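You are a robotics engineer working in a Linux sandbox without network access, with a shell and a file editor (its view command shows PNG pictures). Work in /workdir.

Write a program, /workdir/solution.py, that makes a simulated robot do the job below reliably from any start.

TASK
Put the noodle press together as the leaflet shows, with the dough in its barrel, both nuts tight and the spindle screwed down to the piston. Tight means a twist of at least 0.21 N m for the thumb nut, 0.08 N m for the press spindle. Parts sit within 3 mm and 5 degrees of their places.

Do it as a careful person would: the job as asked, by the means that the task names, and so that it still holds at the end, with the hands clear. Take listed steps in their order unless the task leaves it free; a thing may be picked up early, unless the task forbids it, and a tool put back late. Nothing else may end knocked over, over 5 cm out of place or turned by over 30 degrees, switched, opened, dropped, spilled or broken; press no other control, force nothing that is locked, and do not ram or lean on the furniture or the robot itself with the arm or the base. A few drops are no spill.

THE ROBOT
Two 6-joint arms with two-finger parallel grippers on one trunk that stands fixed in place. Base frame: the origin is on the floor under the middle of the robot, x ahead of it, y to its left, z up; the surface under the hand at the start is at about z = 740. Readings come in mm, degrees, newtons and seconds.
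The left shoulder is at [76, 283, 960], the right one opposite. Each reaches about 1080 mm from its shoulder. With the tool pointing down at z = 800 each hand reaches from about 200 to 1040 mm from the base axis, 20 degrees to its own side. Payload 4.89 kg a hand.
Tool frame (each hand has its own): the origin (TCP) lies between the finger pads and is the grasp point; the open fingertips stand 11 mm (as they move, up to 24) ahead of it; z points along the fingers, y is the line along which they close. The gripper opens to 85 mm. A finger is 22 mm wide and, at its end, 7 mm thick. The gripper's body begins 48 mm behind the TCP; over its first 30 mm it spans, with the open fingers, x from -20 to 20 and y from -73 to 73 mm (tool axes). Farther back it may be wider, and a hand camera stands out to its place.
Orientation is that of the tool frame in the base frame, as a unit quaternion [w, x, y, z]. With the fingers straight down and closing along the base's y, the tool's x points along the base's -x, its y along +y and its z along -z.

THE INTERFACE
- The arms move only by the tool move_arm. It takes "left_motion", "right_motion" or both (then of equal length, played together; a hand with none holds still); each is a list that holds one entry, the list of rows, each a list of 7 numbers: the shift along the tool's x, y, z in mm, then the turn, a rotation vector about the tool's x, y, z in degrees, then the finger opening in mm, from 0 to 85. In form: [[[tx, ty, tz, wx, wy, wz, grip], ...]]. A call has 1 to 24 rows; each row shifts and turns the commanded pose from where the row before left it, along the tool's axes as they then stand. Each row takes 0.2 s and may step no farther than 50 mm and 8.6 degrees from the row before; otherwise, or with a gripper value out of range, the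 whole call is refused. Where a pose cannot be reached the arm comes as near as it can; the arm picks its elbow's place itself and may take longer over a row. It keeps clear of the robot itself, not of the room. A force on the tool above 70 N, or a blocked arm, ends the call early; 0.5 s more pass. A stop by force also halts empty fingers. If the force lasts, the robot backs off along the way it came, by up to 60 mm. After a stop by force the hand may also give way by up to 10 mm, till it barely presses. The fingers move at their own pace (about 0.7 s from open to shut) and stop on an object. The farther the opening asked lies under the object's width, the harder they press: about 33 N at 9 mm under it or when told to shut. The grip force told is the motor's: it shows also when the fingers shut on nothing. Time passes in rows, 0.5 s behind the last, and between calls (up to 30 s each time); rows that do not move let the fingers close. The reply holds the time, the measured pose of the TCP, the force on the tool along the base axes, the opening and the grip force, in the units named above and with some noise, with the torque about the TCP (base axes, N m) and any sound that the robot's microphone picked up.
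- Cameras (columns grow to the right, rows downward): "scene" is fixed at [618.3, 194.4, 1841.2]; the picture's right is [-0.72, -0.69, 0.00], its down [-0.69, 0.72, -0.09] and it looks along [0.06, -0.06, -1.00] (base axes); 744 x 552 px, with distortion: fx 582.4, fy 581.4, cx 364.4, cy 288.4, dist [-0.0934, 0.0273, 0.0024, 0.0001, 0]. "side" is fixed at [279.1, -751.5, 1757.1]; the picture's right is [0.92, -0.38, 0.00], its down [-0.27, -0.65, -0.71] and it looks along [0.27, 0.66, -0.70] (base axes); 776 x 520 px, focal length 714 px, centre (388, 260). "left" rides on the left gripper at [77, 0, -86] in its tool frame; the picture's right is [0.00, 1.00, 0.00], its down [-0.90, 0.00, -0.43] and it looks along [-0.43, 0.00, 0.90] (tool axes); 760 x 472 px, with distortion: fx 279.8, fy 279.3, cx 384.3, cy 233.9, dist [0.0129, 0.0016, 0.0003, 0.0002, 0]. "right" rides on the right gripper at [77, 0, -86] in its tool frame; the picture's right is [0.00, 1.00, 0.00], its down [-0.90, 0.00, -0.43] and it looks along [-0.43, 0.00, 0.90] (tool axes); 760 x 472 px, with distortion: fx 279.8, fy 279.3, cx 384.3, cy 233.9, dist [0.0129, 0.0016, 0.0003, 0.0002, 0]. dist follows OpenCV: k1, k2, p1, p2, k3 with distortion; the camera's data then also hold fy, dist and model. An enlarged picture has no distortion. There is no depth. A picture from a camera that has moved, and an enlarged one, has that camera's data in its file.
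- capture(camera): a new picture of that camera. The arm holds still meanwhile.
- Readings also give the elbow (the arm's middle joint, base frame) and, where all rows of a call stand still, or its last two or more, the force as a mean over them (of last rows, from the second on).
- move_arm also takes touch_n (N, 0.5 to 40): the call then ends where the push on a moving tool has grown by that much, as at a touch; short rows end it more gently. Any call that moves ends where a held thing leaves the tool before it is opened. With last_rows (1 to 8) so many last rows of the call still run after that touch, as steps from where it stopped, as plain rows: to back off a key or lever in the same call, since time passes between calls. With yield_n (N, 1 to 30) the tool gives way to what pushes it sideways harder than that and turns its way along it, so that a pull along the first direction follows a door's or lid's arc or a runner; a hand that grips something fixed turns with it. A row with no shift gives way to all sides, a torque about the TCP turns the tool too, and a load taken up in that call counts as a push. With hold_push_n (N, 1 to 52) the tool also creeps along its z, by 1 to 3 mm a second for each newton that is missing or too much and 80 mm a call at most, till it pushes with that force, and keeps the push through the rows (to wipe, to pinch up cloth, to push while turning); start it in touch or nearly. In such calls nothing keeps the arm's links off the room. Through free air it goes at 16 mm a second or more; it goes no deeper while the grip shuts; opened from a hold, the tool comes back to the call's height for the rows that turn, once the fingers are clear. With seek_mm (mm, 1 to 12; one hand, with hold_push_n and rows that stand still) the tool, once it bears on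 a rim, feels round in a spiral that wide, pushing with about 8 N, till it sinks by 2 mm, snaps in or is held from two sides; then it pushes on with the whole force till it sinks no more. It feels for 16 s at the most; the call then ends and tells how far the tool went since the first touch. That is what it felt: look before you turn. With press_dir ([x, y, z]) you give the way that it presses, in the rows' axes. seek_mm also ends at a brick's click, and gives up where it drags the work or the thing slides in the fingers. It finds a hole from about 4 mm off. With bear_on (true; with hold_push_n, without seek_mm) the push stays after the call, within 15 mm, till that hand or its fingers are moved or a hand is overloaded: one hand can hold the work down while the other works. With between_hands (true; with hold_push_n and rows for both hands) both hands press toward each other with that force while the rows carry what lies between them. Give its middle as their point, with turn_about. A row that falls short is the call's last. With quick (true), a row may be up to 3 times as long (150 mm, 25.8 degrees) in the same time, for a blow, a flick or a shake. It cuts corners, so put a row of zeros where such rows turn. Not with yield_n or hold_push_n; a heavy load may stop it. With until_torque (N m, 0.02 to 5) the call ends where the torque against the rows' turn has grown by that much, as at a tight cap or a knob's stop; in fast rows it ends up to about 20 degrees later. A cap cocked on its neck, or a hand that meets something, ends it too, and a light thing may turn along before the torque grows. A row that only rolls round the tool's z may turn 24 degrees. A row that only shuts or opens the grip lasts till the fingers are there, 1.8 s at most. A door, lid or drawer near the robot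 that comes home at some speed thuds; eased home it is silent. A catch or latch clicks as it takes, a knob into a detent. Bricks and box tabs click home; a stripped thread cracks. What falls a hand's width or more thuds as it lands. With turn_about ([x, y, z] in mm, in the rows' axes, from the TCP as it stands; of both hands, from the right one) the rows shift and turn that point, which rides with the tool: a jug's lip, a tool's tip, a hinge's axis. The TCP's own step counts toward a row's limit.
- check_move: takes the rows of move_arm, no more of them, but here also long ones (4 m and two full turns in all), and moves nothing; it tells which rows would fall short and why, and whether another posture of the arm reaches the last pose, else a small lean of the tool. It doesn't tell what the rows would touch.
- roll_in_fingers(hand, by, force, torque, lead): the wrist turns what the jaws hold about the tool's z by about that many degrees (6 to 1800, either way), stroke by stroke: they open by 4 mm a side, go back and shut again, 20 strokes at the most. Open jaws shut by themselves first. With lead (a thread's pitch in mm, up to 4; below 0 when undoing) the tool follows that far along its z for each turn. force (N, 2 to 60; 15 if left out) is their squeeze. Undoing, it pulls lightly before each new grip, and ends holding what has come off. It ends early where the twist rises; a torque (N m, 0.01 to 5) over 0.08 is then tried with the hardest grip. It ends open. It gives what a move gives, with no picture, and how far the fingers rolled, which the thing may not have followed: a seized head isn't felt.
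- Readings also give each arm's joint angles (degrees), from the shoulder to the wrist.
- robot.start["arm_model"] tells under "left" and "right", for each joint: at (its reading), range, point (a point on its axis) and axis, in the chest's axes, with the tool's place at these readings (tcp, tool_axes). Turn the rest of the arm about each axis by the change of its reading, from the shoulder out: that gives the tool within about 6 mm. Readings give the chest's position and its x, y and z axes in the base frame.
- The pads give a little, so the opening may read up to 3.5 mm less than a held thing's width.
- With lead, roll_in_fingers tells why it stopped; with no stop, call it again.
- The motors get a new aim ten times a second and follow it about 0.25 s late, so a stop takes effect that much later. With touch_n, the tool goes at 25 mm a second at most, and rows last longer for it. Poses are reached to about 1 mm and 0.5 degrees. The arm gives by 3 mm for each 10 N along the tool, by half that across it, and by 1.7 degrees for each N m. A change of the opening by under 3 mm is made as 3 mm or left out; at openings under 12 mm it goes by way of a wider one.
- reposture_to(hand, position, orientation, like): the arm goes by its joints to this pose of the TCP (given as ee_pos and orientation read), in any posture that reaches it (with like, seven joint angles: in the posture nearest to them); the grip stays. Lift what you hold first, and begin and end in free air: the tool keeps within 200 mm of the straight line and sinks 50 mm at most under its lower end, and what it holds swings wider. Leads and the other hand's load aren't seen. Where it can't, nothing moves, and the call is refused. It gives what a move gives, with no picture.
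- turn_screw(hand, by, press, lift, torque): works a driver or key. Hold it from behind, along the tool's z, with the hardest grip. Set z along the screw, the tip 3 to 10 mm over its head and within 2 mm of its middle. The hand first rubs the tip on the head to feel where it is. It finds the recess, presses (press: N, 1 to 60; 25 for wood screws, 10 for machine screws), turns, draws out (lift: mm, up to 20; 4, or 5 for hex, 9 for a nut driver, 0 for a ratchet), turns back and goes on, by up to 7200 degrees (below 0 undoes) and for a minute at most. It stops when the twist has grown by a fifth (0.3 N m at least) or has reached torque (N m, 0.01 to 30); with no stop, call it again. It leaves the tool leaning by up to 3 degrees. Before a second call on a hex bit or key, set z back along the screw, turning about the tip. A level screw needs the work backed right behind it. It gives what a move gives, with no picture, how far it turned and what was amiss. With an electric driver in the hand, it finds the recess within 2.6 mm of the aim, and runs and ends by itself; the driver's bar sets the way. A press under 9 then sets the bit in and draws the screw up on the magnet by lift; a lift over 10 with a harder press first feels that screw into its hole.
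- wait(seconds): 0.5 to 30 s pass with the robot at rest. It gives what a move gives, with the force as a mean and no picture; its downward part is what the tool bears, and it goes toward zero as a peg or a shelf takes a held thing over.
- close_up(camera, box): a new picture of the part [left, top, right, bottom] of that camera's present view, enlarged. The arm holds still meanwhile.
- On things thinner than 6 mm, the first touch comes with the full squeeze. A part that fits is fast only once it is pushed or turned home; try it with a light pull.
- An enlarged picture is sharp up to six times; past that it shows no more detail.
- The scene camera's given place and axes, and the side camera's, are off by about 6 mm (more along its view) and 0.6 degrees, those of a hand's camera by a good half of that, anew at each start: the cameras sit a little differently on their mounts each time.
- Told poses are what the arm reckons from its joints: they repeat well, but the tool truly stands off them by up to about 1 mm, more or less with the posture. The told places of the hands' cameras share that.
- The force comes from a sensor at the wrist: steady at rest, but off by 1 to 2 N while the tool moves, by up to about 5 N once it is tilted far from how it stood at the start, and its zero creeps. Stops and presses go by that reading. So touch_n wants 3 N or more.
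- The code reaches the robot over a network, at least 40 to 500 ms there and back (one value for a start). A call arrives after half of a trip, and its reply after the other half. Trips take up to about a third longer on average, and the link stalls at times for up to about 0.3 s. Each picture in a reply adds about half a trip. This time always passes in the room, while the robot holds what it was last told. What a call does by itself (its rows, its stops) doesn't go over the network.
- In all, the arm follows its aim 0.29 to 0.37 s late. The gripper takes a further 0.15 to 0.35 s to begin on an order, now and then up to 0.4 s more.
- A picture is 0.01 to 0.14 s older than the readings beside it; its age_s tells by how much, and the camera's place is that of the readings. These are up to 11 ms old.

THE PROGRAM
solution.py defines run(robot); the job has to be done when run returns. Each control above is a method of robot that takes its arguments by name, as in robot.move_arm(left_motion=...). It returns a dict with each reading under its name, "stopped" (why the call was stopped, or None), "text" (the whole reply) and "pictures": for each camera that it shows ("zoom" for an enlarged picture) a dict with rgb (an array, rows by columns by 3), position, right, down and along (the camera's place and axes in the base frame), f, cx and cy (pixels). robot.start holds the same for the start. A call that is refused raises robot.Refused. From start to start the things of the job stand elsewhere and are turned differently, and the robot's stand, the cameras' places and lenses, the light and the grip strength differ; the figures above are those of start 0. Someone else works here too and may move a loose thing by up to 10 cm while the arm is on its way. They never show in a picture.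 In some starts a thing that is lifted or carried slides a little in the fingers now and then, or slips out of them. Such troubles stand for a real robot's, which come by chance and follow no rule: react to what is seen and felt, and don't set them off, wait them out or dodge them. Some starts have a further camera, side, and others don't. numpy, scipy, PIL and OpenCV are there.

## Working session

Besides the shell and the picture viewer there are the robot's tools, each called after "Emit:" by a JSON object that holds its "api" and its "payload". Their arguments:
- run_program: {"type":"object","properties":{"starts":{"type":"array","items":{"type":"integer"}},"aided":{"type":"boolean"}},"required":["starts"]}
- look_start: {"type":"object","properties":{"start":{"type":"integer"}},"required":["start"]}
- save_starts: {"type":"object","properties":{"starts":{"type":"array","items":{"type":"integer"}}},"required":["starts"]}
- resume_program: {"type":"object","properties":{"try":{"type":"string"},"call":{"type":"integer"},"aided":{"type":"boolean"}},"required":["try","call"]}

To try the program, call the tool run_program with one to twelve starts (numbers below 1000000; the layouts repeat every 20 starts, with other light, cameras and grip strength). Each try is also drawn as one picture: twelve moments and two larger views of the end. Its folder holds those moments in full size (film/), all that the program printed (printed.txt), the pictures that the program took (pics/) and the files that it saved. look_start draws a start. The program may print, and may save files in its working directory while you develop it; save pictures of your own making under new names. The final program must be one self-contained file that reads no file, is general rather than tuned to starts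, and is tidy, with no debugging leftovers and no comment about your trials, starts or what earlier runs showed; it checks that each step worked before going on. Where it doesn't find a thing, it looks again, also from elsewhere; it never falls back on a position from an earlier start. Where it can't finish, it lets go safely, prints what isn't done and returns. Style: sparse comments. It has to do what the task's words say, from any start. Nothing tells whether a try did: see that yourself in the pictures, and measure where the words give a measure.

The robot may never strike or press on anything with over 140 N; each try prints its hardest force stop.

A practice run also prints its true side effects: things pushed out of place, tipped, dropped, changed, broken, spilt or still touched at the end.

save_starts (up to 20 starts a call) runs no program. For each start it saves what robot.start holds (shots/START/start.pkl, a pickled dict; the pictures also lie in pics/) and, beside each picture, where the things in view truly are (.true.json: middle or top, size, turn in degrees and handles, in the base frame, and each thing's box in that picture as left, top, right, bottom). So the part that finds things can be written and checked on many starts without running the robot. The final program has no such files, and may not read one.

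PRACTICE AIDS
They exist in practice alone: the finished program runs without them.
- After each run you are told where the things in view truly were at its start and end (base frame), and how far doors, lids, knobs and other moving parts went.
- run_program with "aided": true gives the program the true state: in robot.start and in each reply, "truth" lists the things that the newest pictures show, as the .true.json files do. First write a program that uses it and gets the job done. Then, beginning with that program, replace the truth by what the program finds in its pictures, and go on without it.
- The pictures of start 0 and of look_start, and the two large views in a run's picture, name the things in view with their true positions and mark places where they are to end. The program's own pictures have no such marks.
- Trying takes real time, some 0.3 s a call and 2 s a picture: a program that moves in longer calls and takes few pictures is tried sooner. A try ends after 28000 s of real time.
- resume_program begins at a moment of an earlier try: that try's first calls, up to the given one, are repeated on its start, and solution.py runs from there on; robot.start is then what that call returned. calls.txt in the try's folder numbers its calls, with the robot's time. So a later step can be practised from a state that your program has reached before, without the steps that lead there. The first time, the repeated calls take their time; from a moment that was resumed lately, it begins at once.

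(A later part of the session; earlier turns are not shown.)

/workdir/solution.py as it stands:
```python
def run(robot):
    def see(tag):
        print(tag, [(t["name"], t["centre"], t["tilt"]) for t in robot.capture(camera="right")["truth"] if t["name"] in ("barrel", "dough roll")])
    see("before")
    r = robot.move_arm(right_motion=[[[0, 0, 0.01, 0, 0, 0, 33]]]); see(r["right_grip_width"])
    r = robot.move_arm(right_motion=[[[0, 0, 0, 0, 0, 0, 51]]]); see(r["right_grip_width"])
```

```bash
cd /workdir && cat src/70_plan.py
```

```text
# ---------------------------------------------------------------- planning

CLEAR, APPROACH, PARTING, LIFT, CRUISE = 18.0, 60.0, 120.0, 45.0, 115.0


def raised(T, by):
    return shift(z=by) @ T


def backed(tool, by=APPROACH):
    return tool @ shift(z=-by)


def parking(side):
    return at(DOWN, (220, -300 * INWARD[side], 1060))


def post(world, side):
    """Where an idle hand waits, out of the other's way and with its camera on the press."""
    outward = -INWARD[side]
    wrist = np.array([350, outward * np.clip(outward * world.foot.middle[1] + 400, 330, 470), 1290])
    return shift(*wrist) @ turn(z=heading(world.foot.middle - wrist)) @ turn(y=-38) @ DOWN @ shift(z=TOOL_LENGTH)


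def leg(side, A, B):
    """Poses from A to B, one a row, that start and end gently and turn the wrist the way its joints allow."""
    a, b = posture(side, A), posture(side, B)

    def pose(share):
        return at(joint_frames(side, a + share * (b - a))[-1], A[:3, 3] + share * (B - A)[:3, 3])

    turning = 8 * max(norm(rotvec(inv(pose(k / 8)) @ pose((k + 1) / 8))) for k in range(8))
    rows = np.arange(int(max(norm((B - A)[:3, 3]) / 40, turning / 8)) + 3)
    pace = np.minimum(rows, rows[::-1]).clip(0, 2) + 1
    return [pose(share) for share in np.cumsum(pace) / pace.sum()] if apart(A, B) + abs((B - A)[2, 3]) > 0.5 else []


def route(world, hand, goal):
    """A free way to the goal: up, across as low as is safe, and down."""
    start, side, load = hand.pose, hand.side, hand.load

    def room(tool):
        return np.array([world.gaps(hand, tool, hand.span).min(),
                         world.load_gap(load.thing.shape, tool @ inv(load.grip)) if load else FAR])

    def free(tool):
        need = np.min([gap - 1.5 + 0.1 * apart(tool, end) for end, gap in ends], axis=0)
        limit = min(-6, spare(side, start) - 1 + 0.1 * apart(tool, start))
        return spare(side, tool) > limit and (room(tool) >= need.clip(-14, CLEAR)).all()

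    def aloft(tool, level):
        lowest = -gripper_reach(tool, hand.span, -UP)
        if load:
            lowest = min(lowest, apply(tool @ inv(load.grip), load.thing.shape.points)[:, 2].min())
        tool = raised(tool, max(0, world.height + level - lowest))
        inward = unit(arm_base(side) - tool[:3, 3]) * [1, 1, 0]
        nearer = (shift(*way * inward) @ tool for way in range(0, 150, 15))
        return next((T for T in nearer if spare(side, T) > -3), tool)

    ends = [(end, room(end).clip(max=CLEAR - 6)) for end in (start, goal)]
    levels = ([0] if apart(start, goal) < 200 else []) + list(CRUISE + np.arange(0, 240, 30))
    for sway, by_hub, level in itertools.product(range(0, 120, 8), (False, True), levels):
        up, over = (aloft(shift(*DICE.normal(0, sway, 2)) @ end, level) for end in (start, goal))
        hub = DICE.normal((520, -250 * INWARD[side], 1120), sway)
        stops = [start, up, *[at(up, hub), at(over, hub)] * by_hub, over, goal]
        if all(map(free, stops[1:])):
            poses = [pose for A, B in itertools.pairwise(stops) for pose in leg(side, A, B)]
            if all(map(free, poses)) and all(free(between(A, B, 0.5)) for A, B in itertools.pairwise(poses)):
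                return poses
    raise Setback(f"the {side} hand has no free way")


def viewpoint(world, hand, thing, like, eyes=()):
    """A pose, not far from the given one, that shows the thing from another side than the eyes do."""
    rays = [apply(turn(z=around) @ turn(y=slant), UP) for around in range(0, 360, 30) for slant in (15, 30, 45)]
    rays = [ray for ray in rays if all(ray @ unit(eye - thing.middle) < 0.8 for eye in eyes)]
    options, others = [], world.standing(thing)
    for attitude in (at(like, 0), *(turn(z=yaw) @ DOWN for yaw in range(0, 360, 60))):
        for ray, farther in itertools.product(rays, (0, 60, 140)):
            eye = thing.middle + ray * (165 + 0.7 * thing.shape.radius + farther)
            tool = at(attitude, eye - (attitude @ hand.mount)[:3, 3])
            options.append((effort(hand.side, like, tool) + norm(rotvec(inv(like) @ tool)) / 40 + farther / 100, tool))
    best = (np.inf, None)
    for cost, tool in sorted(options, key=lambda option: option[0]):
        if cost < best[0] and spare(hand.side, tool) > 0 and world.gaps(hand, tool, hand.span).min() > CLEAR + 4:
            cost += 8 * (1 - visibility(hand.view(tool), thing, others))
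            best = min(best, (cost, tool), key=lambda option: option[0])
    if best[1] is None:
        raise Setback(f"the {hand.side} hand cannot get a view of the {thing.kind}")
    return best[1]


def grip_of(hold, yaw=0, tilt=0):
    return turn(z=yaw) @ hold.frame @ turn(y=tilt) @ DOWN @ shift(z=hold.depth - fingertip(hold.width))


# How a thing is gripped and where it is let go: at its place (final), on the table, or to the other hand (sequel).
Plan = namedtuple("Plan", "cost hand tool grip width opening goal release final sequel", defaults=[None] * 9)


class Planner:
    """Chooses the hand and the grip that take a thing to a goal."""

    def __init__(self, world, thing, hands, whim=0.0):
        self.world, self.thing, self.hands, self.whim, self.stances = world, thing, hands, whim, {}
        self.ways = sorted(((hold.cost + abs(abs(tilt) - hold.tilts[0]) / 20 + whim * DICE.random(), hold, tilt)
                            for hold in HOLDS[thing.kind] for tilt in {s * t for t in hold.tilts for s in (1, -1)}),
                           key=lambda way: way[0])

    def stance(self, hand, tool, width, rise):
        """The cost of gripping or letting go at this pose, and the opening for it."""
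        key = (hand.side, width, rise, *tool.round(2).flat)
        if key not in self.stances:
            self.stances[key] = min((extra + self.crowding(hand, tool, width + play, rise), width + play)
                                    for play, extra in ((18, 0), (9, 1.5)))
        return self.stances[key]

    def crowding(self, hand, tool, opening, rise):
        cost = 0
        for pose in (tool, raised(tool, rise), backed(tool), backed(tool, 25), raised(tool, 20)):
            if spare(hand.side, pose) < 0 or (gaps := self.world.gaps(hand, pose, opening, self.thing)).min() < 1.5:
                return np.inf
            cost = max(cost, 4 * np.exp(-gaps / 5).sum())
        return cost

    def too_low(self, tool, width):
        lowest = min(-gripper_reach(tool, opening, -UP) for opening in (width, width + 9))
        return np.ceil(max(self.world.height + 1.9 - lowest, 0))

    def grips(self, pose, hold, tilt):
        """Tool poses and grips with a cost, slid along the pads where that is needed to spare the table."""
        for start, yaw in itertools.product(both_ways(self.thing.kind, pose), hold.turns):
            grip = grip_of(hold, yaw, tilt)
            up = (start @ grip)[2, :3] * [1, 0, 1]
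            slide = self.too_low(start @ grip, hold.width) * up / (up @ up + 1e-9)
            grip = grip @ shift(*slide)
            if (abs(slide[0]) < 8.5 and 0 <= -slide[2] <= hold.depth - 1.5 + abs(slide[0]) / 2
                    and gripper_gap(grip, hold.width + 9, self.thing.shape.points) >= 1):
                yield start @ grip, grip, norm(slide) / 3

    def transfer(self, pose, goals, rise):
        best, limit = Plan(np.inf), np.inf
        for (base, hold, tilt), hand in itertools.product(self.ways, self.hands):
            if base > limit:
                break
            reach = norm((pose[:3, 3] - arm_base(hand.side))[:2]) / 200
            for tool, grip, extra in self.grips(pose, hold, tilt):
                cost, opening = self.stance(hand, tool, hold.width, LIFT)
                cost += base + reach + extra + 0.2 * effort(hand.side, hand.pose, backed(tool))
                for goal in goals:
                    if cost < best.cost and (fall := self.too_low(goal @ grip, hold.width)) <= 6:
                        goal = raised(goal, fall)
                        more, release = self.stance(hand, goal @ grip, hold.width, rise)
                        if cost + more < best.cost:
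                            more += fall / 2 + 0.2 * effort(hand.side, tool, goal @ grip)
                        if cost + more < best.cost:
                            best = Plan(cost + more, hand, tool, grip, hold.width, opening, goal, release)
                            limit = min(limit, base + 2.1)
        return best

    def resting_places(self, attitudes=()):
        """Poses in which the thing could be put down on the table, each with the turns that are as good."""
        kind, spots = self.thing.kind, self.world.free_spots(self.thing)
        for attitude, spot in itertools.product([*RESTS.get(kind, [UPRIGHT]), *attitudes], spots):
            for yaw in range(0, SPIN.get(kind, 1) if attitude is UPRIGHT else 360, 30):
                yield spins(resting(kind, turn(z=yaw) @ attitude, spot), SPIN.get(kind))

    def direct(self, pose, step):
        goals = spins(raised(self.world.goal(step), step.short), None if step.kind in THREADS else SPIN.get(step.kind))
        return self.transfer(pose, goals, step.slide - step.short + 35)._replace(final=True)

    def plan(self, step):
        """The way to the thing's place, or else to a spot on the table where it lies better."""
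        plan, detours = self.direct(self.thing.pose, step), []
        if plan.hand:
            return plan
        for places in self.resting_places():
            plan = self.transfer(self.thing.pose, places, LIFT)
            if plan.hand and self.direct(plan.goal, step).hand:
                return plan
            detours += [plan] if plan.hand else []
        detours = detours or list(itertools.islice(self.hand_overs(), 25))
        return min(detours, key=lambda plan: plan.cost) if detours else self.drag()

    def hand_overs(self):
        """Ways for one hand to lift an overturned thing, and for the other to take it from there by its top."""
        world, thing, top = self.world, self.thing, HOLDS[self.thing.kind][0]
        gives = [Plan(base + extra + cost, hand, tool, grip, hold.width, opening, release=hold.width + 9)
                 for (base, hold, tilt), hand in itertools.product(self.ways, self.hands)
                 for tool, grip, extra in self.grips(thing.pose, hold, tilt)
                 for cost, opening in [self.stance(hand, tool, hold.width, LIFT)] if cost < np.inf]
        for _ in range(1500 * bool(gives)):
            give = gives[DICE.integers(len(gives))]
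            grip = grip_of(top, DICE.choice(top.turns), DICE.choice(top.tilts[:2]) * DICE.choice([-1, 1]))
            take = Plan(0, world.partner(give.hand), None, grip, top.width, top.width + 18)
            fingers = np.vstack([gripper_points(give.grip, opening) for opening in (give.width, give.release)])
            if all(gripper_gap(backed(grip, by), opening, fingers) > 4.5
                   for by, opening in ((0, take.width), (0, take.opening), (30, take.opening))):
                for goal in nudges(DICE.normal([560, 0, 1080, 0, 0, 0], [70, 90, 70, 120, 120, 120], (30, 6))):
                    if (cost := self.meeting(goal, give, take) + self.meeting(goal, take, give)) < np.inf:
                        yield give._replace(cost=give.cost + cost, goal=goal, sequel=take._replace(tool=goal @ grip))

    def meeting(self, pose, ours, theirs):
        """The effort for a hand to come up to a thing that the other hand holds at this pose."""
        hand, tool = ours.hand, pose @ ours.grip
        away = backed(tool, PARTING)
        if (min(spare(hand.side, tool), spare(hand.side, away)) > 5
                and self.world.gaps(hand, tool, ours.opening, self.thing, parking(theirs.hand.side)).min() > CLEAR
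                and self.world.gaps(hand, away, ours.opening, self.thing, pose @ theirs.grip).min() > CLEAR):
            return effort(hand.side, hand.pose, away)
        return np.inf

    def drag(self):
        """Where shut fingertips can bear on a hemmed-in thing, and where they can slide it to have more room."""
        world, thing, others = self.world, self.thing, self.world.standing(self.thing)
        cloud = cKDTree(np.vstack([other.points for other in others] + [world.clutter])[:, :2])
        crest = thing.points[thing.points[:, 2] > thing.points[:, 2].max() - 1]
        firm = [other for other in others
                if other.step or other.kind not in HOLDS or other.points[:, 2].max() > world.height + 40]
        top, least = min(crest, key=lambda point: norm(point - thing.middle)), min(separation(thing, firm) - 1, 3)
        tools = [shift(*top) @ turn(y=-slant) @ turn(z=yaw) @ backed(DOWN, fingertip(0) + slant / 6)
                 for slant in (0, 30) for yaw in range(0, 360, 30)]

        def drawback(way):
            nearness = np.exp(-cloud.query((thing.points + way)[::9, :2])[0] / 20).mean()
            return nearness + norm((thing.middle + way)[:2] - HANDY) / 2000 + self.whim * DICE.random() / 50

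        ways = [apply(turn(z=angle), [length, 0, 0]) for angle in range(0, 360, 15) for length in (25, 50, 75)]
        starts = [(self.crowding(hand, tool, 0, 0) + effort(hand.side, hand.pose, tool) - lean(tool) / 10, hand, tool)
                  for hand in self.hands for tool in tools]
        for way in sorted(ways, key=drawback):
            ghosts = [Thing(thing.kind, shift(*share * way) @ thing.pose) for share in np.linspace(0.15, 1, 7)]
            if (world.inset(ghosts[-1].middle) > min(thing.shape.radius + 30, world.inset(thing.middle) + 15)
                    and all(separation(ghost, firm) > least for ghost in ghosts)):
                for cost, hand, tool in sorted(starts, key=lambda start: start[0]):
                    if cost < np.inf and self.crowding(hand, shift(*way) @ tool, 0, 0) < np.inf:
                        return Plan(cost, hand, tool, goal=ghosts[-1].pose)
        raise Setback("the fingers cannot get at it")

    def way_down(self):
        """A place on the table for the thing as it is held, and the opening with which to let go."""
        hand, = self.hands
        _, grip, width = hand.load
        for height, places in itertools.product((0, 4, 15), self.resting_places(ATTITUDES[self.thing.kind])):
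            stances = [self.stance(hand, raised(place, height) @ grip, width, LIFT) for place in places]
            cost, opening = min(stances)
            if cost < np.inf:
                return raised(places[stances.index((cost, opening))], height), opening
        raise Setback("there is no room to put it down")
```

```bash
cd /workdir && cat src/20_parts.py src/50_hand.py
```

```text
# ---------------------------------------------------------------- the things of the job

def rod(paint, radius, low, high, chamfer=0.0, frame=np.eye(4)):
    corners = [(radius - chamfer, low), (radius, low + chamfer), (radius, high - chamfer), (radius - chamfer, high)]
    return Lathe(paint, [(0, low), *dict.fromkeys(corners), (0, high)], frame)


COLUMN_OFFSET = 66.0
HOLDER_SOCKETS = (-70, -15, 15, 70)
COLUMN_HOLES = [(x, 10.8, 5.4, 1.1) for x in (-COLUMN_OFFSET, COLUMN_OFFSET)]
HANDLE = shift(z=79.6) @ turn(x=90)
SHAPES = {
    "foot": Shape(
        Slab("red", 190, 120, 0, 14, 26, bevel=0.6),
        Lathe("red", [(37.4, 14), (40.8, 14), (40.8, 17.7), (37.4, 17.7)]),
        *[Slab("red", 30, 30, 14, 38, 4.5, [(0, 18.5, 0, 1.3)], shift(x)) for x in (-COLUMN_OFFSET, COLUMN_OFFSET)]),
    "holder": Shape(Slab("wood", 210, 70, 0, 38, 6)),
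    "rest": Shape(Slab("wood", 68, 20, 0, 6), *[Slab("wood", 12, 150, 0, 16, frame=shift(x)) for x in (-40, 40)]),
    "saucer": Shape(Lathe("green", [(0, 0), (28, 0), (42, 12), (28, 4), (0, 4)])),
    "dish": Shape(Lathe("steel", [(0, 0), (34, 0), (46, 29), (44.8, 29), (33.2, 1.2), (0, 1.2)])),
    "column": Shape(Slab("steel", 18, 18, 0, 66), rod("steel", 5, 66, 180), rod("steel", 4, 180, 198)),
    "plate": Shape(Slab("light", 168, 56, 0, 8, 20.5, [*COLUMN_HOLES, (0, 40, 20, 1.3)])),
    "die": Shape(Lathe("brass", [(0, 0), (18.2, 0), (19.6, 1.4), (19.6, 8), (27, 8), (27, 21), (24, 21),
                                 (22.5, 19.5), (22.5, 12), (0, 12)])),
    "barrel": Shape(Lathe("steel", [(19, 0), (22, 0), (22, 58), (24.5, 58), (24.5, 62), (20.5, 62), (19, 60.5)])),
    "dough": Shape(Lathe("dough", [(0, 0), (13, 0), (16.5, 5), (16.5, 45), (13, 50), (0, 50)])),
    "piston": Shape(rod("light", 18.5, 0, 16, 1.5), rod("light", 9, 14, 36, 1.2)),
    "tube": Shape(Lathe("light", [(6.75, 0), (11, 0), (11, 94), (6.75, 94), (5.5, 92.7), (5.5, 1.3)])),
    "bar": Shape(Slab("red", 168, 32, 0, 12, 14, [*COLUMN_HOLES, (0, 15, 7.5, 0)]),
                 Lathe("brass", [(7.5, 12), (13.9, 12), (13.9, 22), (9, 22), (7.5, 20.5)])),
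    "nut": Shape(Lathe("brass", [(5.5, 0), (9, 0), (9, 4), (4.2, 4), (4.2, 1.3)]),
                 Lathe("black", [(4.2, 4), (14.8, 4), (14.8, 17), (5.5, 17), (4.2, 15.7)])),
    "spindle": Shape(rod("steel", 6.8, 0, 66, 1.2), rod("black", 14, 65, 92.3, 1.2),
                     rod("steel", 5, -32, 32, frame=HANDLE),
                     rod("black", 7.2, -51.3, -31, frame=HANDLE), rod("black", 7.2, 31, 51.3, frame=HANDLE)),
}

# The turn about its axis after which a thing looks the same again; the others are round.
SPIN = {"foot": 180, "holder": 180, "rest": 180, "column": 90, "plate": 180, "bar": 180, "spindle": 180}
REVERSIBLE = {"tube", "dough", "plate"}
UNSECURED = {"dish", "die", "barrel", "dough", "piston"}

# The ways in which a thing can rest, the usual one first, and those in which it is put down if not upright.
UPRIGHT, LYING, UPTURNED = np.eye(4), turn(y=90), turn(x=180)
ATTITUDES = {kind: [UPRIGHT] for kind in SHAPES} | {
    "dish": [UPRIGHT, UPTURNED], "column": [UPRIGHT, LYING], "die": [UPRIGHT, LYING, UPTURNED],
    "barrel": [UPRIGHT, turn(y=87.5), UPTURNED], "dough": [UPRIGHT, LYING], "tube": [UPRIGHT, LYING],
    "piston": [UPRIGHT, LYING, turn(y=115), UPTURNED], "nut": [UPRIGHT, LYING, UPTURNED],
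    "bar": [UPRIGHT, turn(x=90), UPTURNED], "spindle": [LYING, turn(y=50), UPTURNED]}
RESTS = {"column": [LYING], "spindle": [LYING], "dough": [UPRIGHT, LYING]}

# A way to hold a part: the frame between the pads, the width there, how far the fingertips reach past it,
# the turns about the part's axis and the tilts about the closing line that are possible, and a cost.
Hold = namedtuple("Hold", "frame width depth turns tilts cost")
ROUND, SQUARE, ENDS = range(0, 360, 15), range(0, 360, 90), (0, 180)
STEEP, ANY = (0, 15, 30), (0, 15, 30, 45, 60, 75, 90, 120, 135, 150, 180)
HOLDS = {
    "dish": [Hold(shift(0, 42, 22) @ turn(x=-22), 5, 10, ROUND, (0, 15), 0), Hold(shift(z=3), 73, 5, ROUND, (180,), 3)],
    "column": [Hold(shift(z=165), 10, 15, ROUND, STEEP, 0), Hold(shift(z=56), 18, 3, SQUARE, ANY[3:8], 2)],
    "plate": [*[Hold(shift(0, y, 4), 11, 6, ENDS, STEEP, 0) for y in (-22.5, 22.5)],
              Hold(shift(z=4), 56, 4, ENDS, STEEP, 4)],
    "die": [Hold(shift(z=15), 54, 4.5, ROUND, ANY, 0)],
    "barrel": [Hold(shift(z=58), 49, 17, ROUND, (0, 15), 0), Hold(shift(z=32), 44, 10, ROUND, ANY[3:], 2)],
    "dough": [Hold(shift(z=42), 33, 8, ROUND, ANY[:7], 0), Hold(shift(z=28), 33, 8, ROUND, ANY[:7], 1)],
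    "piston": [Hold(shift(z=28), 18, 8, ROUND, ANY[:7], 0), Hold(shift(z=9), 37, 6, ROUND, ANY, 2)],
    "tube": [Hold(shift(z=80), 22, 14, ROUND, ANY[:4], 0), Hold(shift(z=55), 22, 6, ROUND, ANY[3:8], 1)],
    "bar": [Hold(shift(z=6), 32, 4, ENDS, ANY[:4], 0),
            *[Hold(shift(x, 0, 6), 32, 4, ENDS, ANY, 3) for x in (-28, 28)],
            *[Hold(shift(x, 8 * y, 6) @ turn(x=-90 * y) @ turn(z=half), 12, 6, ENDS, STEEP, 3)
              for x in (-30, 30) for y in (-1, 1) for half in ENDS]],
    "nut": [Hold(shift(z=10.5), 30, 7.5, ROUND, ANY, 0)],
    "spindle": [Hold(shift(z=47), 14, 6.5, ENDS, (55, 70, 90, 110, 125), 0),
                Hold(shift(z=22), 14, 6.5, ENDS, (90, 110, 70), 6),
                *[Hold(HANDLE @ shift(z=40) @ turn(z=half), 14, 6.5, ENDS, (90, 70, 110), 5) for half in ENDS],
                Hold(shift(z=81) @ turn(z=90), 28, 4, ENDS, (0,), 0)],
}

# The leaflet's steps: the place along and above the foot, how far the part slides to get there,
# and how far above it the hand lets go.
Step = namedtuple("Step", "kind along height slide short")
STEPS = [Step("dish", 0, 14, 12, 0), *[Step("column", x, 14, 24, 0) for x in (COLUMN_OFFSET, -COLUMN_OFFSET)],
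         Step("plate", 0, 80, 132, 0), Step("die", 0, 80, 8, 0), Step("barrel", 0, 92, 9, 0),
         Step("dough", 0, 92, 62, 33), Step("piston", 0, 142, 12, 2),
         *[Step("tube", x, 88, 124, 0) for x in (-COLUMN_OFFSET, COLUMN_OFFSET)], Step("bar", 0, 182, 30, 0),
         *[Step("nut", x, 194, 18, 7) for x in (COLUMN_OFFSET, -COLUMN_OFFSET)], Step("spindle", 0, 178, 26, 16)]

# Pitch, the wrist's roll at the end of a stroke, the lift that frees the fingers, and the twist asked for in N m.
Thread = namedtuple("Thread", "pitch end lift twist")
THREADS = {"nut": Thread(1.25, -160, 0, 0.21), "spindle": Thread(4.0, -90, 32, 0.08)}


class Thing:
    def __init__(self, kind, pose=None):
        self.kind, self.shape, self.step = kind, SHAPES[kind], None
        self.strayed, self.decoys = False, []
        self.place(pose)

    def place(self, pose):
        self.pose = pose
        if pose is not None:
            self.points, self.middle = apply(pose, self.shape.points), apply(pose, self.shape.middle)

    def lose(self):
        self.pose, self.strayed = None, True


def both_ways(kind, pose):
    return [pose, pose @ shift(z=SHAPES[kind].high[2]) @ UPTURNED] if kind in REVERSIBLE else [pose]


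def spins(pose, period=None):
    return [pose @ turn(z=yaw) for yaw in range(0, 360, period or 15)]


def spun(pose, like, period=None):
    """The pose, turned about its axis to resemble another."""
    R = inv(pose) @ like
    angle = heading([R[0, 0] + R[1, 1], R[1, 0] - R[0, 1]])
    return pose @ turn(z=round(angle / period) * period if period else angle)


def aligned(kind, pose, like):
    return spun(max(both_ways(kind, pose), key=lambda T: T[:3, 2] @ like[:3, 2]), like, SPIN.get(kind))


def seated(kind, goal, like):
    """Of all the ways in which a thing can sit at the goal, the one nearest to a pose."""
    return spun(goal, like) if kind in THREADS else aligned(kind, goal, like)


# ---------------------------------------------------------------- driving the robot

class Setback(Exception):
    """Something did not go as planned; the job looks again and goes on from what it finds."""


class Link:
    """The robot with its latest readings."""

    def __init__(self, robot):
        self.robot, self.readings = robot, {}
        self.call("wait", seconds=0.5)

    def call(self, control, **arguments):
        try:
            reply = getattr(self.robot, control)(**arguments)
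        except self.robot.Refused as refusal:
            raise Setback(f"{control} was refused: {refusal}") from refusal
        self.readings.update(reply)
        return reply

    def close_up(self, camera, size, low, high):
        extent = np.minimum(np.max((high - low) / size) * size, size - 1)
        low = np.clip((low + high - extent) / 2, 0, size - extent)
        return developed(self.call("close_up", camera=camera, box=[int(v) for v in (*low, *(low + extent))]))


MOUNT = shift(77, 0, -86) @ turn(y=-25.5) @ turn(z=90)
Load = namedtuple("Load", "thing grip width")


class Hand:
    def __init__(self, link, side):
        self.link, self.side, self.load, self.mount, self.bias = link, side, None, MOUNT, np.zeros(3)
        self.opening = min(round(self.width), 85)
        self.wide = developed(link.call("capture", camera=side))
        self.offsets = [(self.wide.pose @ inv(MOUNT))[:3, 3] - self.reading("ee_pos")]
        self.table_tones = [commonest(self.wide.tones[::8, ::8].reshape(-1, 3))]

    def reading(self, name):
        return np.array(self.link.readings[f"{self.side}_{name}"], float)

    @property
    def pose(self):
        T = shift(*self.reading("ee_pos") + np.mean(self.offsets, axis=0) + self.bias)
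        T[:3, :3] = Rotation.from_quat(np.roll(self.reading("orientation"), -1)).as_matrix()
        return T

    @property
    def width(self):
        return float(self.reading("grip_width"))

    @property
    def table_tone(self):
        usual, latest = np.median(self.table_tones, axis=0), self.table_tones[-1]
        return usual if len(self.table_tones) > 3 and norm((latest - usual)[:2]) > 0.05 else latest

    @property
    def span(self):
        return self.load.width if self.load else self.opening

    def squeeze(self):
        return np.mean([self.link.call("wait", seconds=0.5)[f"{self.side}_gripper_force"] for _ in range(4)])

    def holds(self):
        """Whether the load is still between the fingers. Dough is held too lightly to be felt, so it is looked at."""
        if self.load.thing.kind == "dough":
            ghost = Thing("dough", self.pose @ inv(self.load.grip))
            return fit([ghost], [self.snap()], [3, 1, 4, 1, 6, 1], axes=self.pose, finest=0.6).score > DOUBTFUL
        return self.reading("gripper_force") > 8 and max(self.load.width - 7, 1.5) < self.width < self.load.width + 7

    def check_load(self):
        if self.load and not self.holds():
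            self.load.thing.lose()
            self.load = None
            raise Setback("it slipped out of the fingers")

    def run(self, steps, **guards):
        """Plays steps of the tool and tells whether they were cut short."""
        rows = [[*map(float, step), float(self.opening)][:7] for step in steps]
        return any(self.link.call("move_arm", **{f"{self.side}_motion": [rows[k:k + 24]]}, **guards)["stopped"]
                   for k in range(0, len(rows), 24))

    def follow(self, poses, **guards):
        moves = [inv(a) @ b for a, b in zip([self.pose, *poses], poses)]
        stopped = self.run([[*T[:3, 3], *rotvec(T)] for T in moves], **guards)
        if stopped and "left the tool" in self.link.readings["stopped"] and self.load and self.holds():
            reached = np.argmin([norm((pose - self.pose) * [60, 60, 60, 1]) for pose in poses])
            return self.follow(poses[reached + 1:], **guards)
        return stopped

    def line(self, goal, step=25.0, **guards):
        start = self.pose
        count = int(max(norm(goal[:3, 3] - start[:3, 3]) / step, norm(rotvec(inv(start) @ goal)) / 4)) + 1
        return self.follow([between(start, goal, (k + 1) / count) for k in range(count)], **guards)

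    def aim(self, goal, point):
        """Brings a point that rides with the tool to where it is when the tool is at the goal."""
        if norm((goal - self.pose)[:3, 3]) > 3 or norm(rotvec(inv(goal) @ self.pose)[:2]) > 0.7:
            self.line(goal, 15.0)
        for _ in range(3):
            miss = apply(goal, point) - apply(self.pose, point)
            if norm(miss * [1, 1, 0.6]) > 0.7:
                self.line(shift(*miss) @ self.pose)

    def roll(self, angle, pace=24.0, pitch=0.0, **guards):
        count = int(abs(angle) / pace) + 1
        return self.run([np.array([0, 0, pitch / 360, 0, 0, 1]) * angle / count] * count, **guards)

    def feel(self, goal, force):
        return self.line(goal, 5.0 + norm(goal[:3, 3] - self.pose[:3, 3]) // 110 * 5, touch_n=force)

    def grip(self, opening):
        self.opening = min(opening, 85)
        self.run([np.zeros(6)])

    def clasp(self, width, force):
        """Closes on something soft no farther than it takes to feel that force."""
        for less in (2, 3, 4):
            self.grip(width + 7)
            self.grip(width - less)
            if self.squeeze() > force:
                return

    def twist(self):
        self.run([np.zeros(6)] * 3)
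        return self.reading("moment")[2]

    def view(self, tool):
        return View(tool @ self.mount, self.wide.lens, self.wide.size, (tool, self.span))

    def snap(self, points=None, margin=0.0):
        """A picture from the hand's camera: the whole view, or a close-up of some points."""
        if points is None:
            picture = developed(self.link.call("capture", camera=self.side))
        else:
            view = self.view(self.pose)
            uv, margin = view.project(points), margin * view.scale(points.mean(0))
            margin = np.maximum(margin, (view.size / 6 - np.ptp(uv, axis=0)) / 2)
            picture = self.link.close_up(self.side, view.size, uv.min(0) - margin, uv.max(0) + margin)
        tool = picture.pose @ inv(MOUNT)
        self.offsets.append(tool[:3, 3] - self.reading("ee_pos"))
        tool = shift(*self.bias) @ tool
        picture.pose, picture.gripper = tool @ self.mount, (tool, round(self.width))
        picture.table_tone = self.table_tone
        return picture
```

```bash
cd /workdir && cat src/60_world.py; cat tools/build.sh
```

```text
# ---------------------------------------------------------------- what is where

CERTAIN, PLAIN, CONVINCING, DOUBTFUL = 0.8, 0.5, 0.42, 0.28
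GRID, HANDY = 4.0, (560, 0)
SEARCH_ORDER = ["foot", "holder", "rest", "saucer", "plate", "bar", "dish", "die", "dough", "column", "spindle",
                "tube", "barrel", "piston", "nut"]


def disc(diameter):
    return cv2.getStructuringElement(cv2.MORPH_ELLIPSE, [int(diameter / GRID) | 1] * 2)


def warped(picture, view):
    H = view.lens @ (inv(view.pose) @ picture.pose)[:3, :3] @ np.linalg.inv(picture.lens)
    image = cv2.warpPerspective(cv2.cvtColor(picture.rgb, cv2.COLOR_RGB2RGBA), H, view.size)
    return image[..., :3].copy(), image[..., 3] == 255


def plan_view(eye, corners, scale):
    """A camera at the eye that looks straight down and just takes in the corners."""
    low, high = corners.min(0) - [30, 30, 0], corners.max(0)
    f = scale * (eye[2] - low[2])
    lens = np.array([[f, 0, scale * (high[1] - eye[1])], [0, f, scale * (high[0] - eye[0])], [0, 0, 1]])
    return View(at(DOWN @ turn(z=-90), eye), lens, (scale * (high - low)[1::-1]).astype(int))


def largest(mask):
    return max(cv2.findContours(mask, cv2.RETR_EXTERNAL, cv2.CHAIN_APPROX_NONE)[0], key=cv2.contourArea)


def leaflet(cells, eye):
    """Points on the leaflet that hides these cells of the table; it leans back from its near edge."""
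    edge = cells[np.unique(cells[:, 1], return_index=True)[1]]
    normal = apply(turn(z=-heading([1, siegelslopes(edge[:, 0], edge[:, 1])[0]])) @ turn(y=-56), UP)
    return eye + (cells - eye) * (np.median((edge - eye) @ normal) + 10) / ((cells - eye) @ normal)[:, None]


class World:
    def __init__(self, link, hands):
        self.link, self.hands, self.height, self.scene_error = link, hands, 740.0, np.eye(4)
        kinds = [step.kind for step in STEPS] + ["foot", "holder", "rest", "saucer"]
        self.things = [Thing(kind) for kind in sorted(kinds, key=SEARCH_ORDER.index)]
        self.foot, self.holder = self.things[:2]
        self.corners, self.spots, self.clutter, self.walls = None, None, np.empty((0, 3)), []

    def standing(self, *skipped):
        return [thing for thing in self.things if thing.pose is not None and thing not in skipped]

    def press(self):
        return [self.foot] + [thing for thing in self.things if thing.step]

    def mounted(self, step):
        return next((thing for thing in self.things if thing.step == step), None)

    def partner(self, hand):
        return self.hands[hand is self.hands[0]]

    def goal(self, step):
        return self.foot.pose @ shift(step.along, 0, step.height)

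    def perches(self, thing):
        """The spots on the table and on the level faces of the other things."""
        skins = [moved(other.pose, other.shape.skin) for other in self.standing(thing)]
        return np.vstack([self.spots] + [skin[skin[:, 5] > 0.95, :3].round() for skin in skins])

    def inset(self, point):
        return cv2.pointPolygonTest(np.float32(self.corners[:, :2]), point[:2], True)

    def free_spots(self, thing):
        """A few roomy spots on the table within easy reach, the best first."""
        spots = self.spots[::11]
        cloud = np.vstack([other.points[::15] for other in self.standing(thing)] + [self.clutter[::5]])
        rim = [self.inset(spot) for spot in spots]
        room = np.minimum(cKDTree(cloud[:, :2]).query(spots[:, :2])[0], rim) - thing.shape.radius
        merit = room.clip(max=70) - 0.12 * norm(spots[:, :2] - HANDY, axis=1) - 1000 * (room < 10)
        for _ in range(3):
            yield spots[merit.argmax()]
            merit[norm(spots - spots[merit.argmax()], axis=1) < 120] -= 100

    def overhead(self):
        """A sharp picture of the whole table, pieced together from close-ups of the scene camera."""
        wide = developed(self.link.call("capture", camera="scene"))
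        grid = np.dstack([*np.mgrid[200:1400:GRID, -900:900:GRID], np.full((300, 450), self.height)])
        wide.table_tone = commonest(sample(wide.tones, wide.project(grid[75:160, 150:320])).reshape(-1, 3))
        if self.corners is None:
            bare = cv2.morphologyEx(np.uint8(sample(wide.layer("table"), wide.project(grid)) > 0.5),
                                    cv2.MORPH_OPEN, disc(30))
            self.corners = grid[0, 0] + lifted(cv2.boxPoints(cv2.minAreaRect(largest(bare)))[:, ::-1] * GRID, 0)
        corners = apply(inv(self.scene_error), self.corners)
        view = plan_view(wide.pose[:3, 3], corners, 1.3)
        rough = warped(wide, view)[0]
        rgb = rough.copy()
        uv = wide.project(corners).clip(0, wide.size)
        cuts = np.linspace(uv.min(0), uv.max(0), 4)
        for i, j in itertools.product(range(3), repeat=2):
            low, high = cuts[[i, j], [0, 1]], cuts[[i + 1, j + 1], [0, 1]]
            tile, inside = warped(self.link.close_up("scene", wide.size, low - 5, high + 5), view)
            if inside.any():
                gain = np.median((rough[inside][::40] + 1.0) / (tile[inside][::40] + 1.0))
                rgb[inside] = (tile[inside] * gain.clip(0.5, 2)).clip(0, 255)
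        picture = Picture(rgb, self.scene_error @ view.pose, view.lens)
        picture.table_tone = commonest(picture.tones[::8, ::8].reshape(-1, 3))
        self.map_room(picture, grid)
        return picture

    def map_room(self, picture, grid):
        """Finds the free part of the table, the bulky things on it and the walls beyond its far and left edges."""
        table, uv = np.zeros(grid.shape[:2], np.uint8), picture.project(grid)
        cv2.fillPoly(table, [np.int32((self.corners - grid[0, 0])[:, 1::-1] / GRID)], 1)
        covered = np.uint8(sample(picture.layer("table", 2), uv) < 0.4)
        bulky = cv2.morphologyEx(covered, cv2.MORPH_OPEN, disc(160))
        self.spots = grid[cv2.erode(np.uint8(table > cv2.erode(bulky, disc(60))), disc(24)) > 0]
        for _ in range(8):
            bulky = cv2.dilate(bulky, None) & cv2.morphologyEx(covered, cv2.MORPH_OPEN, np.ones((17, 17)))
        bulky &= cv2.erode(table, disc(60))
        pale = cv2.morphologyEx(bulky & (sample(picture.layer("light", 2), uv) > 0.5), cv2.MORPH_CLOSE, None)
        sheet = cv2.fillConvexPoly(0 * pale, cv2.convexHull(largest(pale)), 1) if pale.any() else pale
        cells = grid[::2, ::2]
        self.clutter = cells[(bulky > cv2.dilate(sheet, disc(40)))[::2, ::2]] + 70 * UP
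        if sheet.sum() > 1500:
            self.clutter = np.vstack([self.clutter, leaflet(cells[sheet[::2, ::2] > 0], picture.pose[:3, 3])])
        picture.backdrop = grid[bulky > 0]
        self.recentre(np.eye(4))

    def recentre(self, error):
        """Corrects all that the scene camera has told."""
        self.scene_error = error @ self.scene_error
        self.corners, self.spots, self.clutter = (apply(error, X) for X in (self.corners, self.spots, self.clutter))
        for thing in self.standing():
            thing.place(error @ thing.pose)
        normals = unit(self.corners - np.roll(self.corners, 1, axis=0))
        self.walls = [(n, (self.corners @ n).max() + 5) for n in normals[normals[:, :2].argmax(0)]]

    def follow_press(self, picture):
        """Finds the foot with all that it bears, and tells whether it has stayed in its place."""
        press, before = self.press(), self.foot.pose
        poses = [found.pose for found in sightings("foot", [UPRIGHT], picture, self.spots, [])]
        if before is not None:
            poses = [before, *(aligned("foot", pose, before) for pose in poses)]
        build = [np.eye(4), *(inv(before) @ part.pose for part in press[1:])]
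        fits = [fit([Thing(part.kind, pose @ T) for part, T in zip(press, build)], [picture], [8, 8, 0, 0, 0, 2],
                    finest=0.6) for pose in poses]
        if not fits or fittest(fits).score < DOUBTFUL:
            raise Setback("the foot of the press is not in sight")
        if before is not None and apart(fittest(fits).pose, before) < 4:
            return True
        for part, T in zip(press, build):
            part.place(fittest(fits).pose @ T)
        return False

    def find(self, thing, picture):
        """Looks for a thing all over a picture. One that has strayed may lie any way up, and on top of others."""
        kind, others, attitudes, fits = thing.kind, self.standing(thing), ATTITUDES[thing.kind], []
        spots = self.perches(thing) if thing.strayed else self.spots
        spots = spots[picture.shows(spots)]
        if picture.gripper:
            spots = spots[norm(spots - picture.pose[:3, 3], axis=1) < 480]
            picture.backdrop = np.vstack(np.linspace(self.clutter, lifted(self.clutter[:, :2], self.height), 6))
        if kind == "column" and self.holder.pose is not None:
            ghosts = [Thing(kind, self.holder.pose @ shift(x, 0, 8)) for x in HOLDER_SOCKETS]
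            fits = [fit([ghost], [picture], [1, 1, 0, 0.5, 0.5, 1], others, finest=0.6) for ghost in ghosts
                    if all(norm(ghost.middle - other.middle) > 20 for other in others)]
        for group in ([[attitude] for attitude in attitudes] if thing.strayed else [attitudes[:1], attitudes[1:]]):
            if thing.strayed or not any(found.score > (CONVINCING if kind == "column" else 0.66) for found in fits):
                fits += sightings(kind, group, picture, spots, others)

        def merit(found):
            middle = apply(found.pose, thing.shape.middle)
            return found.score - 0.15 * sum(norm(middle - decoy) < 25 for decoy in thing.decoys)

        best = max(fits, key=merit, default=None)
        least = 0.22 if kind == "rest" else CONVINCING
        thing.place(best.pose if best and merit(best) > least else None)
        thing.strayed |= thing.pose is None

    def refresh(self, picture, things):
        """Follows the things that are in sight, and looks about for those that are not where they were."""
        for thing in things:
            others = self.standing(thing)
            if thing.pose is not None and visibility(picture, thing, others) > 0.4:
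                found = fit([thing], [picture], [8, 8, 0, 0, 0, 2], others, finest=0.6)
                thing.place(found.pose if found.score > CONVINCING else None)
                thing.strayed |= thing.pose is None
        for thing in things:
            if thing.pose is None:
                self.find(thing, picture)

    def measure(self, thing, pictures):
        """Finds just how a thing lies. It counts as level unless a slant fits clearly better."""
        kind, others = thing.kind, self.standing(thing)

        def judged(found, doubt):
            ghost = Thing(kind, found.pose)
            hover = min(ghost.points[:, 2].min() - self.height, separation(ghost, others))
            return found._replace(score=found.score - doubt - 0.015 * np.clip(abs(hover) - 2.5, 0, 10))

        def settled(pose, slant):
            level = refit(Thing(kind, pose), pictures, [5, 5, 2, 0, 0, 3], others)
            slanted = refit(Thing(kind, level.pose), pictures, [4, 4, 5, slant, slant, slant / 2], others)
            return [judged(level, 0), judged(slanted, 0.03)]

        fits = settled(thing.pose, 7)
        if fittest(fits).score < CERTAIN:
            spots = self.perches(thing)
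            spots = spots[norm(spots[:, :2] - thing.middle[:2], axis=1) < 25 + thing.shape.radius / 2]
            for picture in pictures:
                for found in sightings(kind, ATTITUDES[kind], picture, spots, others, count=5)[:3]:
                    fits += settled(found.pose, 12)
            for _ in range(2):
                fits += settled(fittest(fits).pose, 12)[1:]
        found = fittest(fits)
        if found.score < PLAIN or found.worst < DOUBTFUL:
            thing.decoys.append(thing.middle)
            thing.lose()
            raise Setback("it is not where it seemed to be")
        thing.place(found.pose)

    def loose(self):
        return [thing for thing in self.things[1:] if not thing.step
                and not any(hand.load and hand.load.thing is thing for hand in self.hands)]

    def snap(self, hand, points=None, margin=0.0):
        picture = hand.snap(points, margin)
        spots = self.spots[::7][picture.shows(self.spots[::7])]
        spots = spots[::len(spots) // 300 + 1]
        spots = spots[picture.shows(spots, self.standing())]
        if len(spots) > 40:
            hand.table_tones.append(commonest(sample(picture.tones, picture.project(spots)[None])[0]))
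            picture.table_tone = hand.table_tone
        return picture

    def watch(self, hand, thing):
        """Pictures of a thing at the press from both hands, each set right by how the press appears in it."""
        press = [part for part in self.press() if part is not thing]
        points = np.vstack([part.points for part in (thing, *press)])
        pictures = [self.snap(camera, points, 8) for camera in (hand, self.partner(hand))]
        for picture, leeway in zip(pictures, (1, 2)):
            picture.gripper = pictures[0].gripper
            found = fit(press, [picture], [leeway, leeway, leeway / 2, 0, 0, 0], [thing])
            if found.score < DOUBTFUL:
                raise Setback("the press is not where it was")
            picture.pose = self.foot.pose @ inv(found.pose) @ picture.pose
        return pictures

    def gaps(self, hand, tool, opening, skipped=None, other_tool=None):
        """How far the gripper and the arm are from each obstacle, in mm."""
        centres, radii = link_balls(hand.side, posture(hand.side, tool))
        other = self.partner(hand)
        planes = [(-UP, -self.height), *self.walls]
        gaps = [limit - gripper_reach(tool, opening, n) for n, limit in planes]
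        arm = [limit - (centres @ n + radii)[LINK_BALLS[:, 4] > 0].max() for n, limit in planes]
        ours, theirs = bulk(hand.side, tool), bulk(other.side, other.pose if other_tool is None else other_tool)
        arm.append((cdist(ours[:, :3], theirs[:, :3]) - ours[:, 3:] - theirs[:, 3]).min())
        arm.append(gripper_gap(tool, opening, centres[LINK_BALLS[:, 4] < 2], 60))
        arm.append(box_gap(*BODY, ours[12:, :3], ours[12:, 3]))
        middle = apply(tool, [0, 0, -60])
        clouds = [thing.points for thing in self.standing(skipped)
                  if norm(thing.middle - middle) < thing.shape.radius + 400]
        for cloud in clouds + [self.clutter[norm(self.clutter - middle, axis=1) < 400]]:
            if len(cloud):
                if norm(cloud[::5] - middle, axis=1).min() < 160:
                    gaps.append(gripper_gap(tool, opening, cloud))
                low = centres[:, 2] - radii < cloud[:, 2].max() + FAR
                arm.append((cdist(centres[low], cloud[::3]) - radii[low, None]).min(initial=FAR))
        return np.array(gaps + [2 * min(arm) - 15])

    def load_gap(self, shape, pose):
        clouds = [thing.points for thing in self.standing()] + [self.clutter]
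        return min(apply(pose, shape.points)[:, 2].min() - self.height,
                   box_gap(shape.low[None], shape.high[None], apply(inv(pose), np.vstack(clouds)[::2])))


def bulk(side, tool):
    """Balls round a whole arm and its gripper."""
    return np.vstack([np.column_stack(link_balls(side, posture(side, tool))),
                      [*apply(tool, [15, 0, -65]), 105]])


def visibility(view, thing, others):
    face = apply(thing.pose, thing.shape.face(apply(inv(thing.pose), view.pose[:3, 3]), 60)[:, :3])
    return view.shows(face, others).sum() / max(len(face), 1)
#!/bin/bash
# tools/build.sh [final | extra files...]
cd /workdir
if [ "$1" = final ]; then cat src/*.py > solution.py; else cat src/*.py exp/probe.py "$@" > solution.py; fi
python3 -c "import solution" && rm -rf __pycache__ && wc -l solution.py
```

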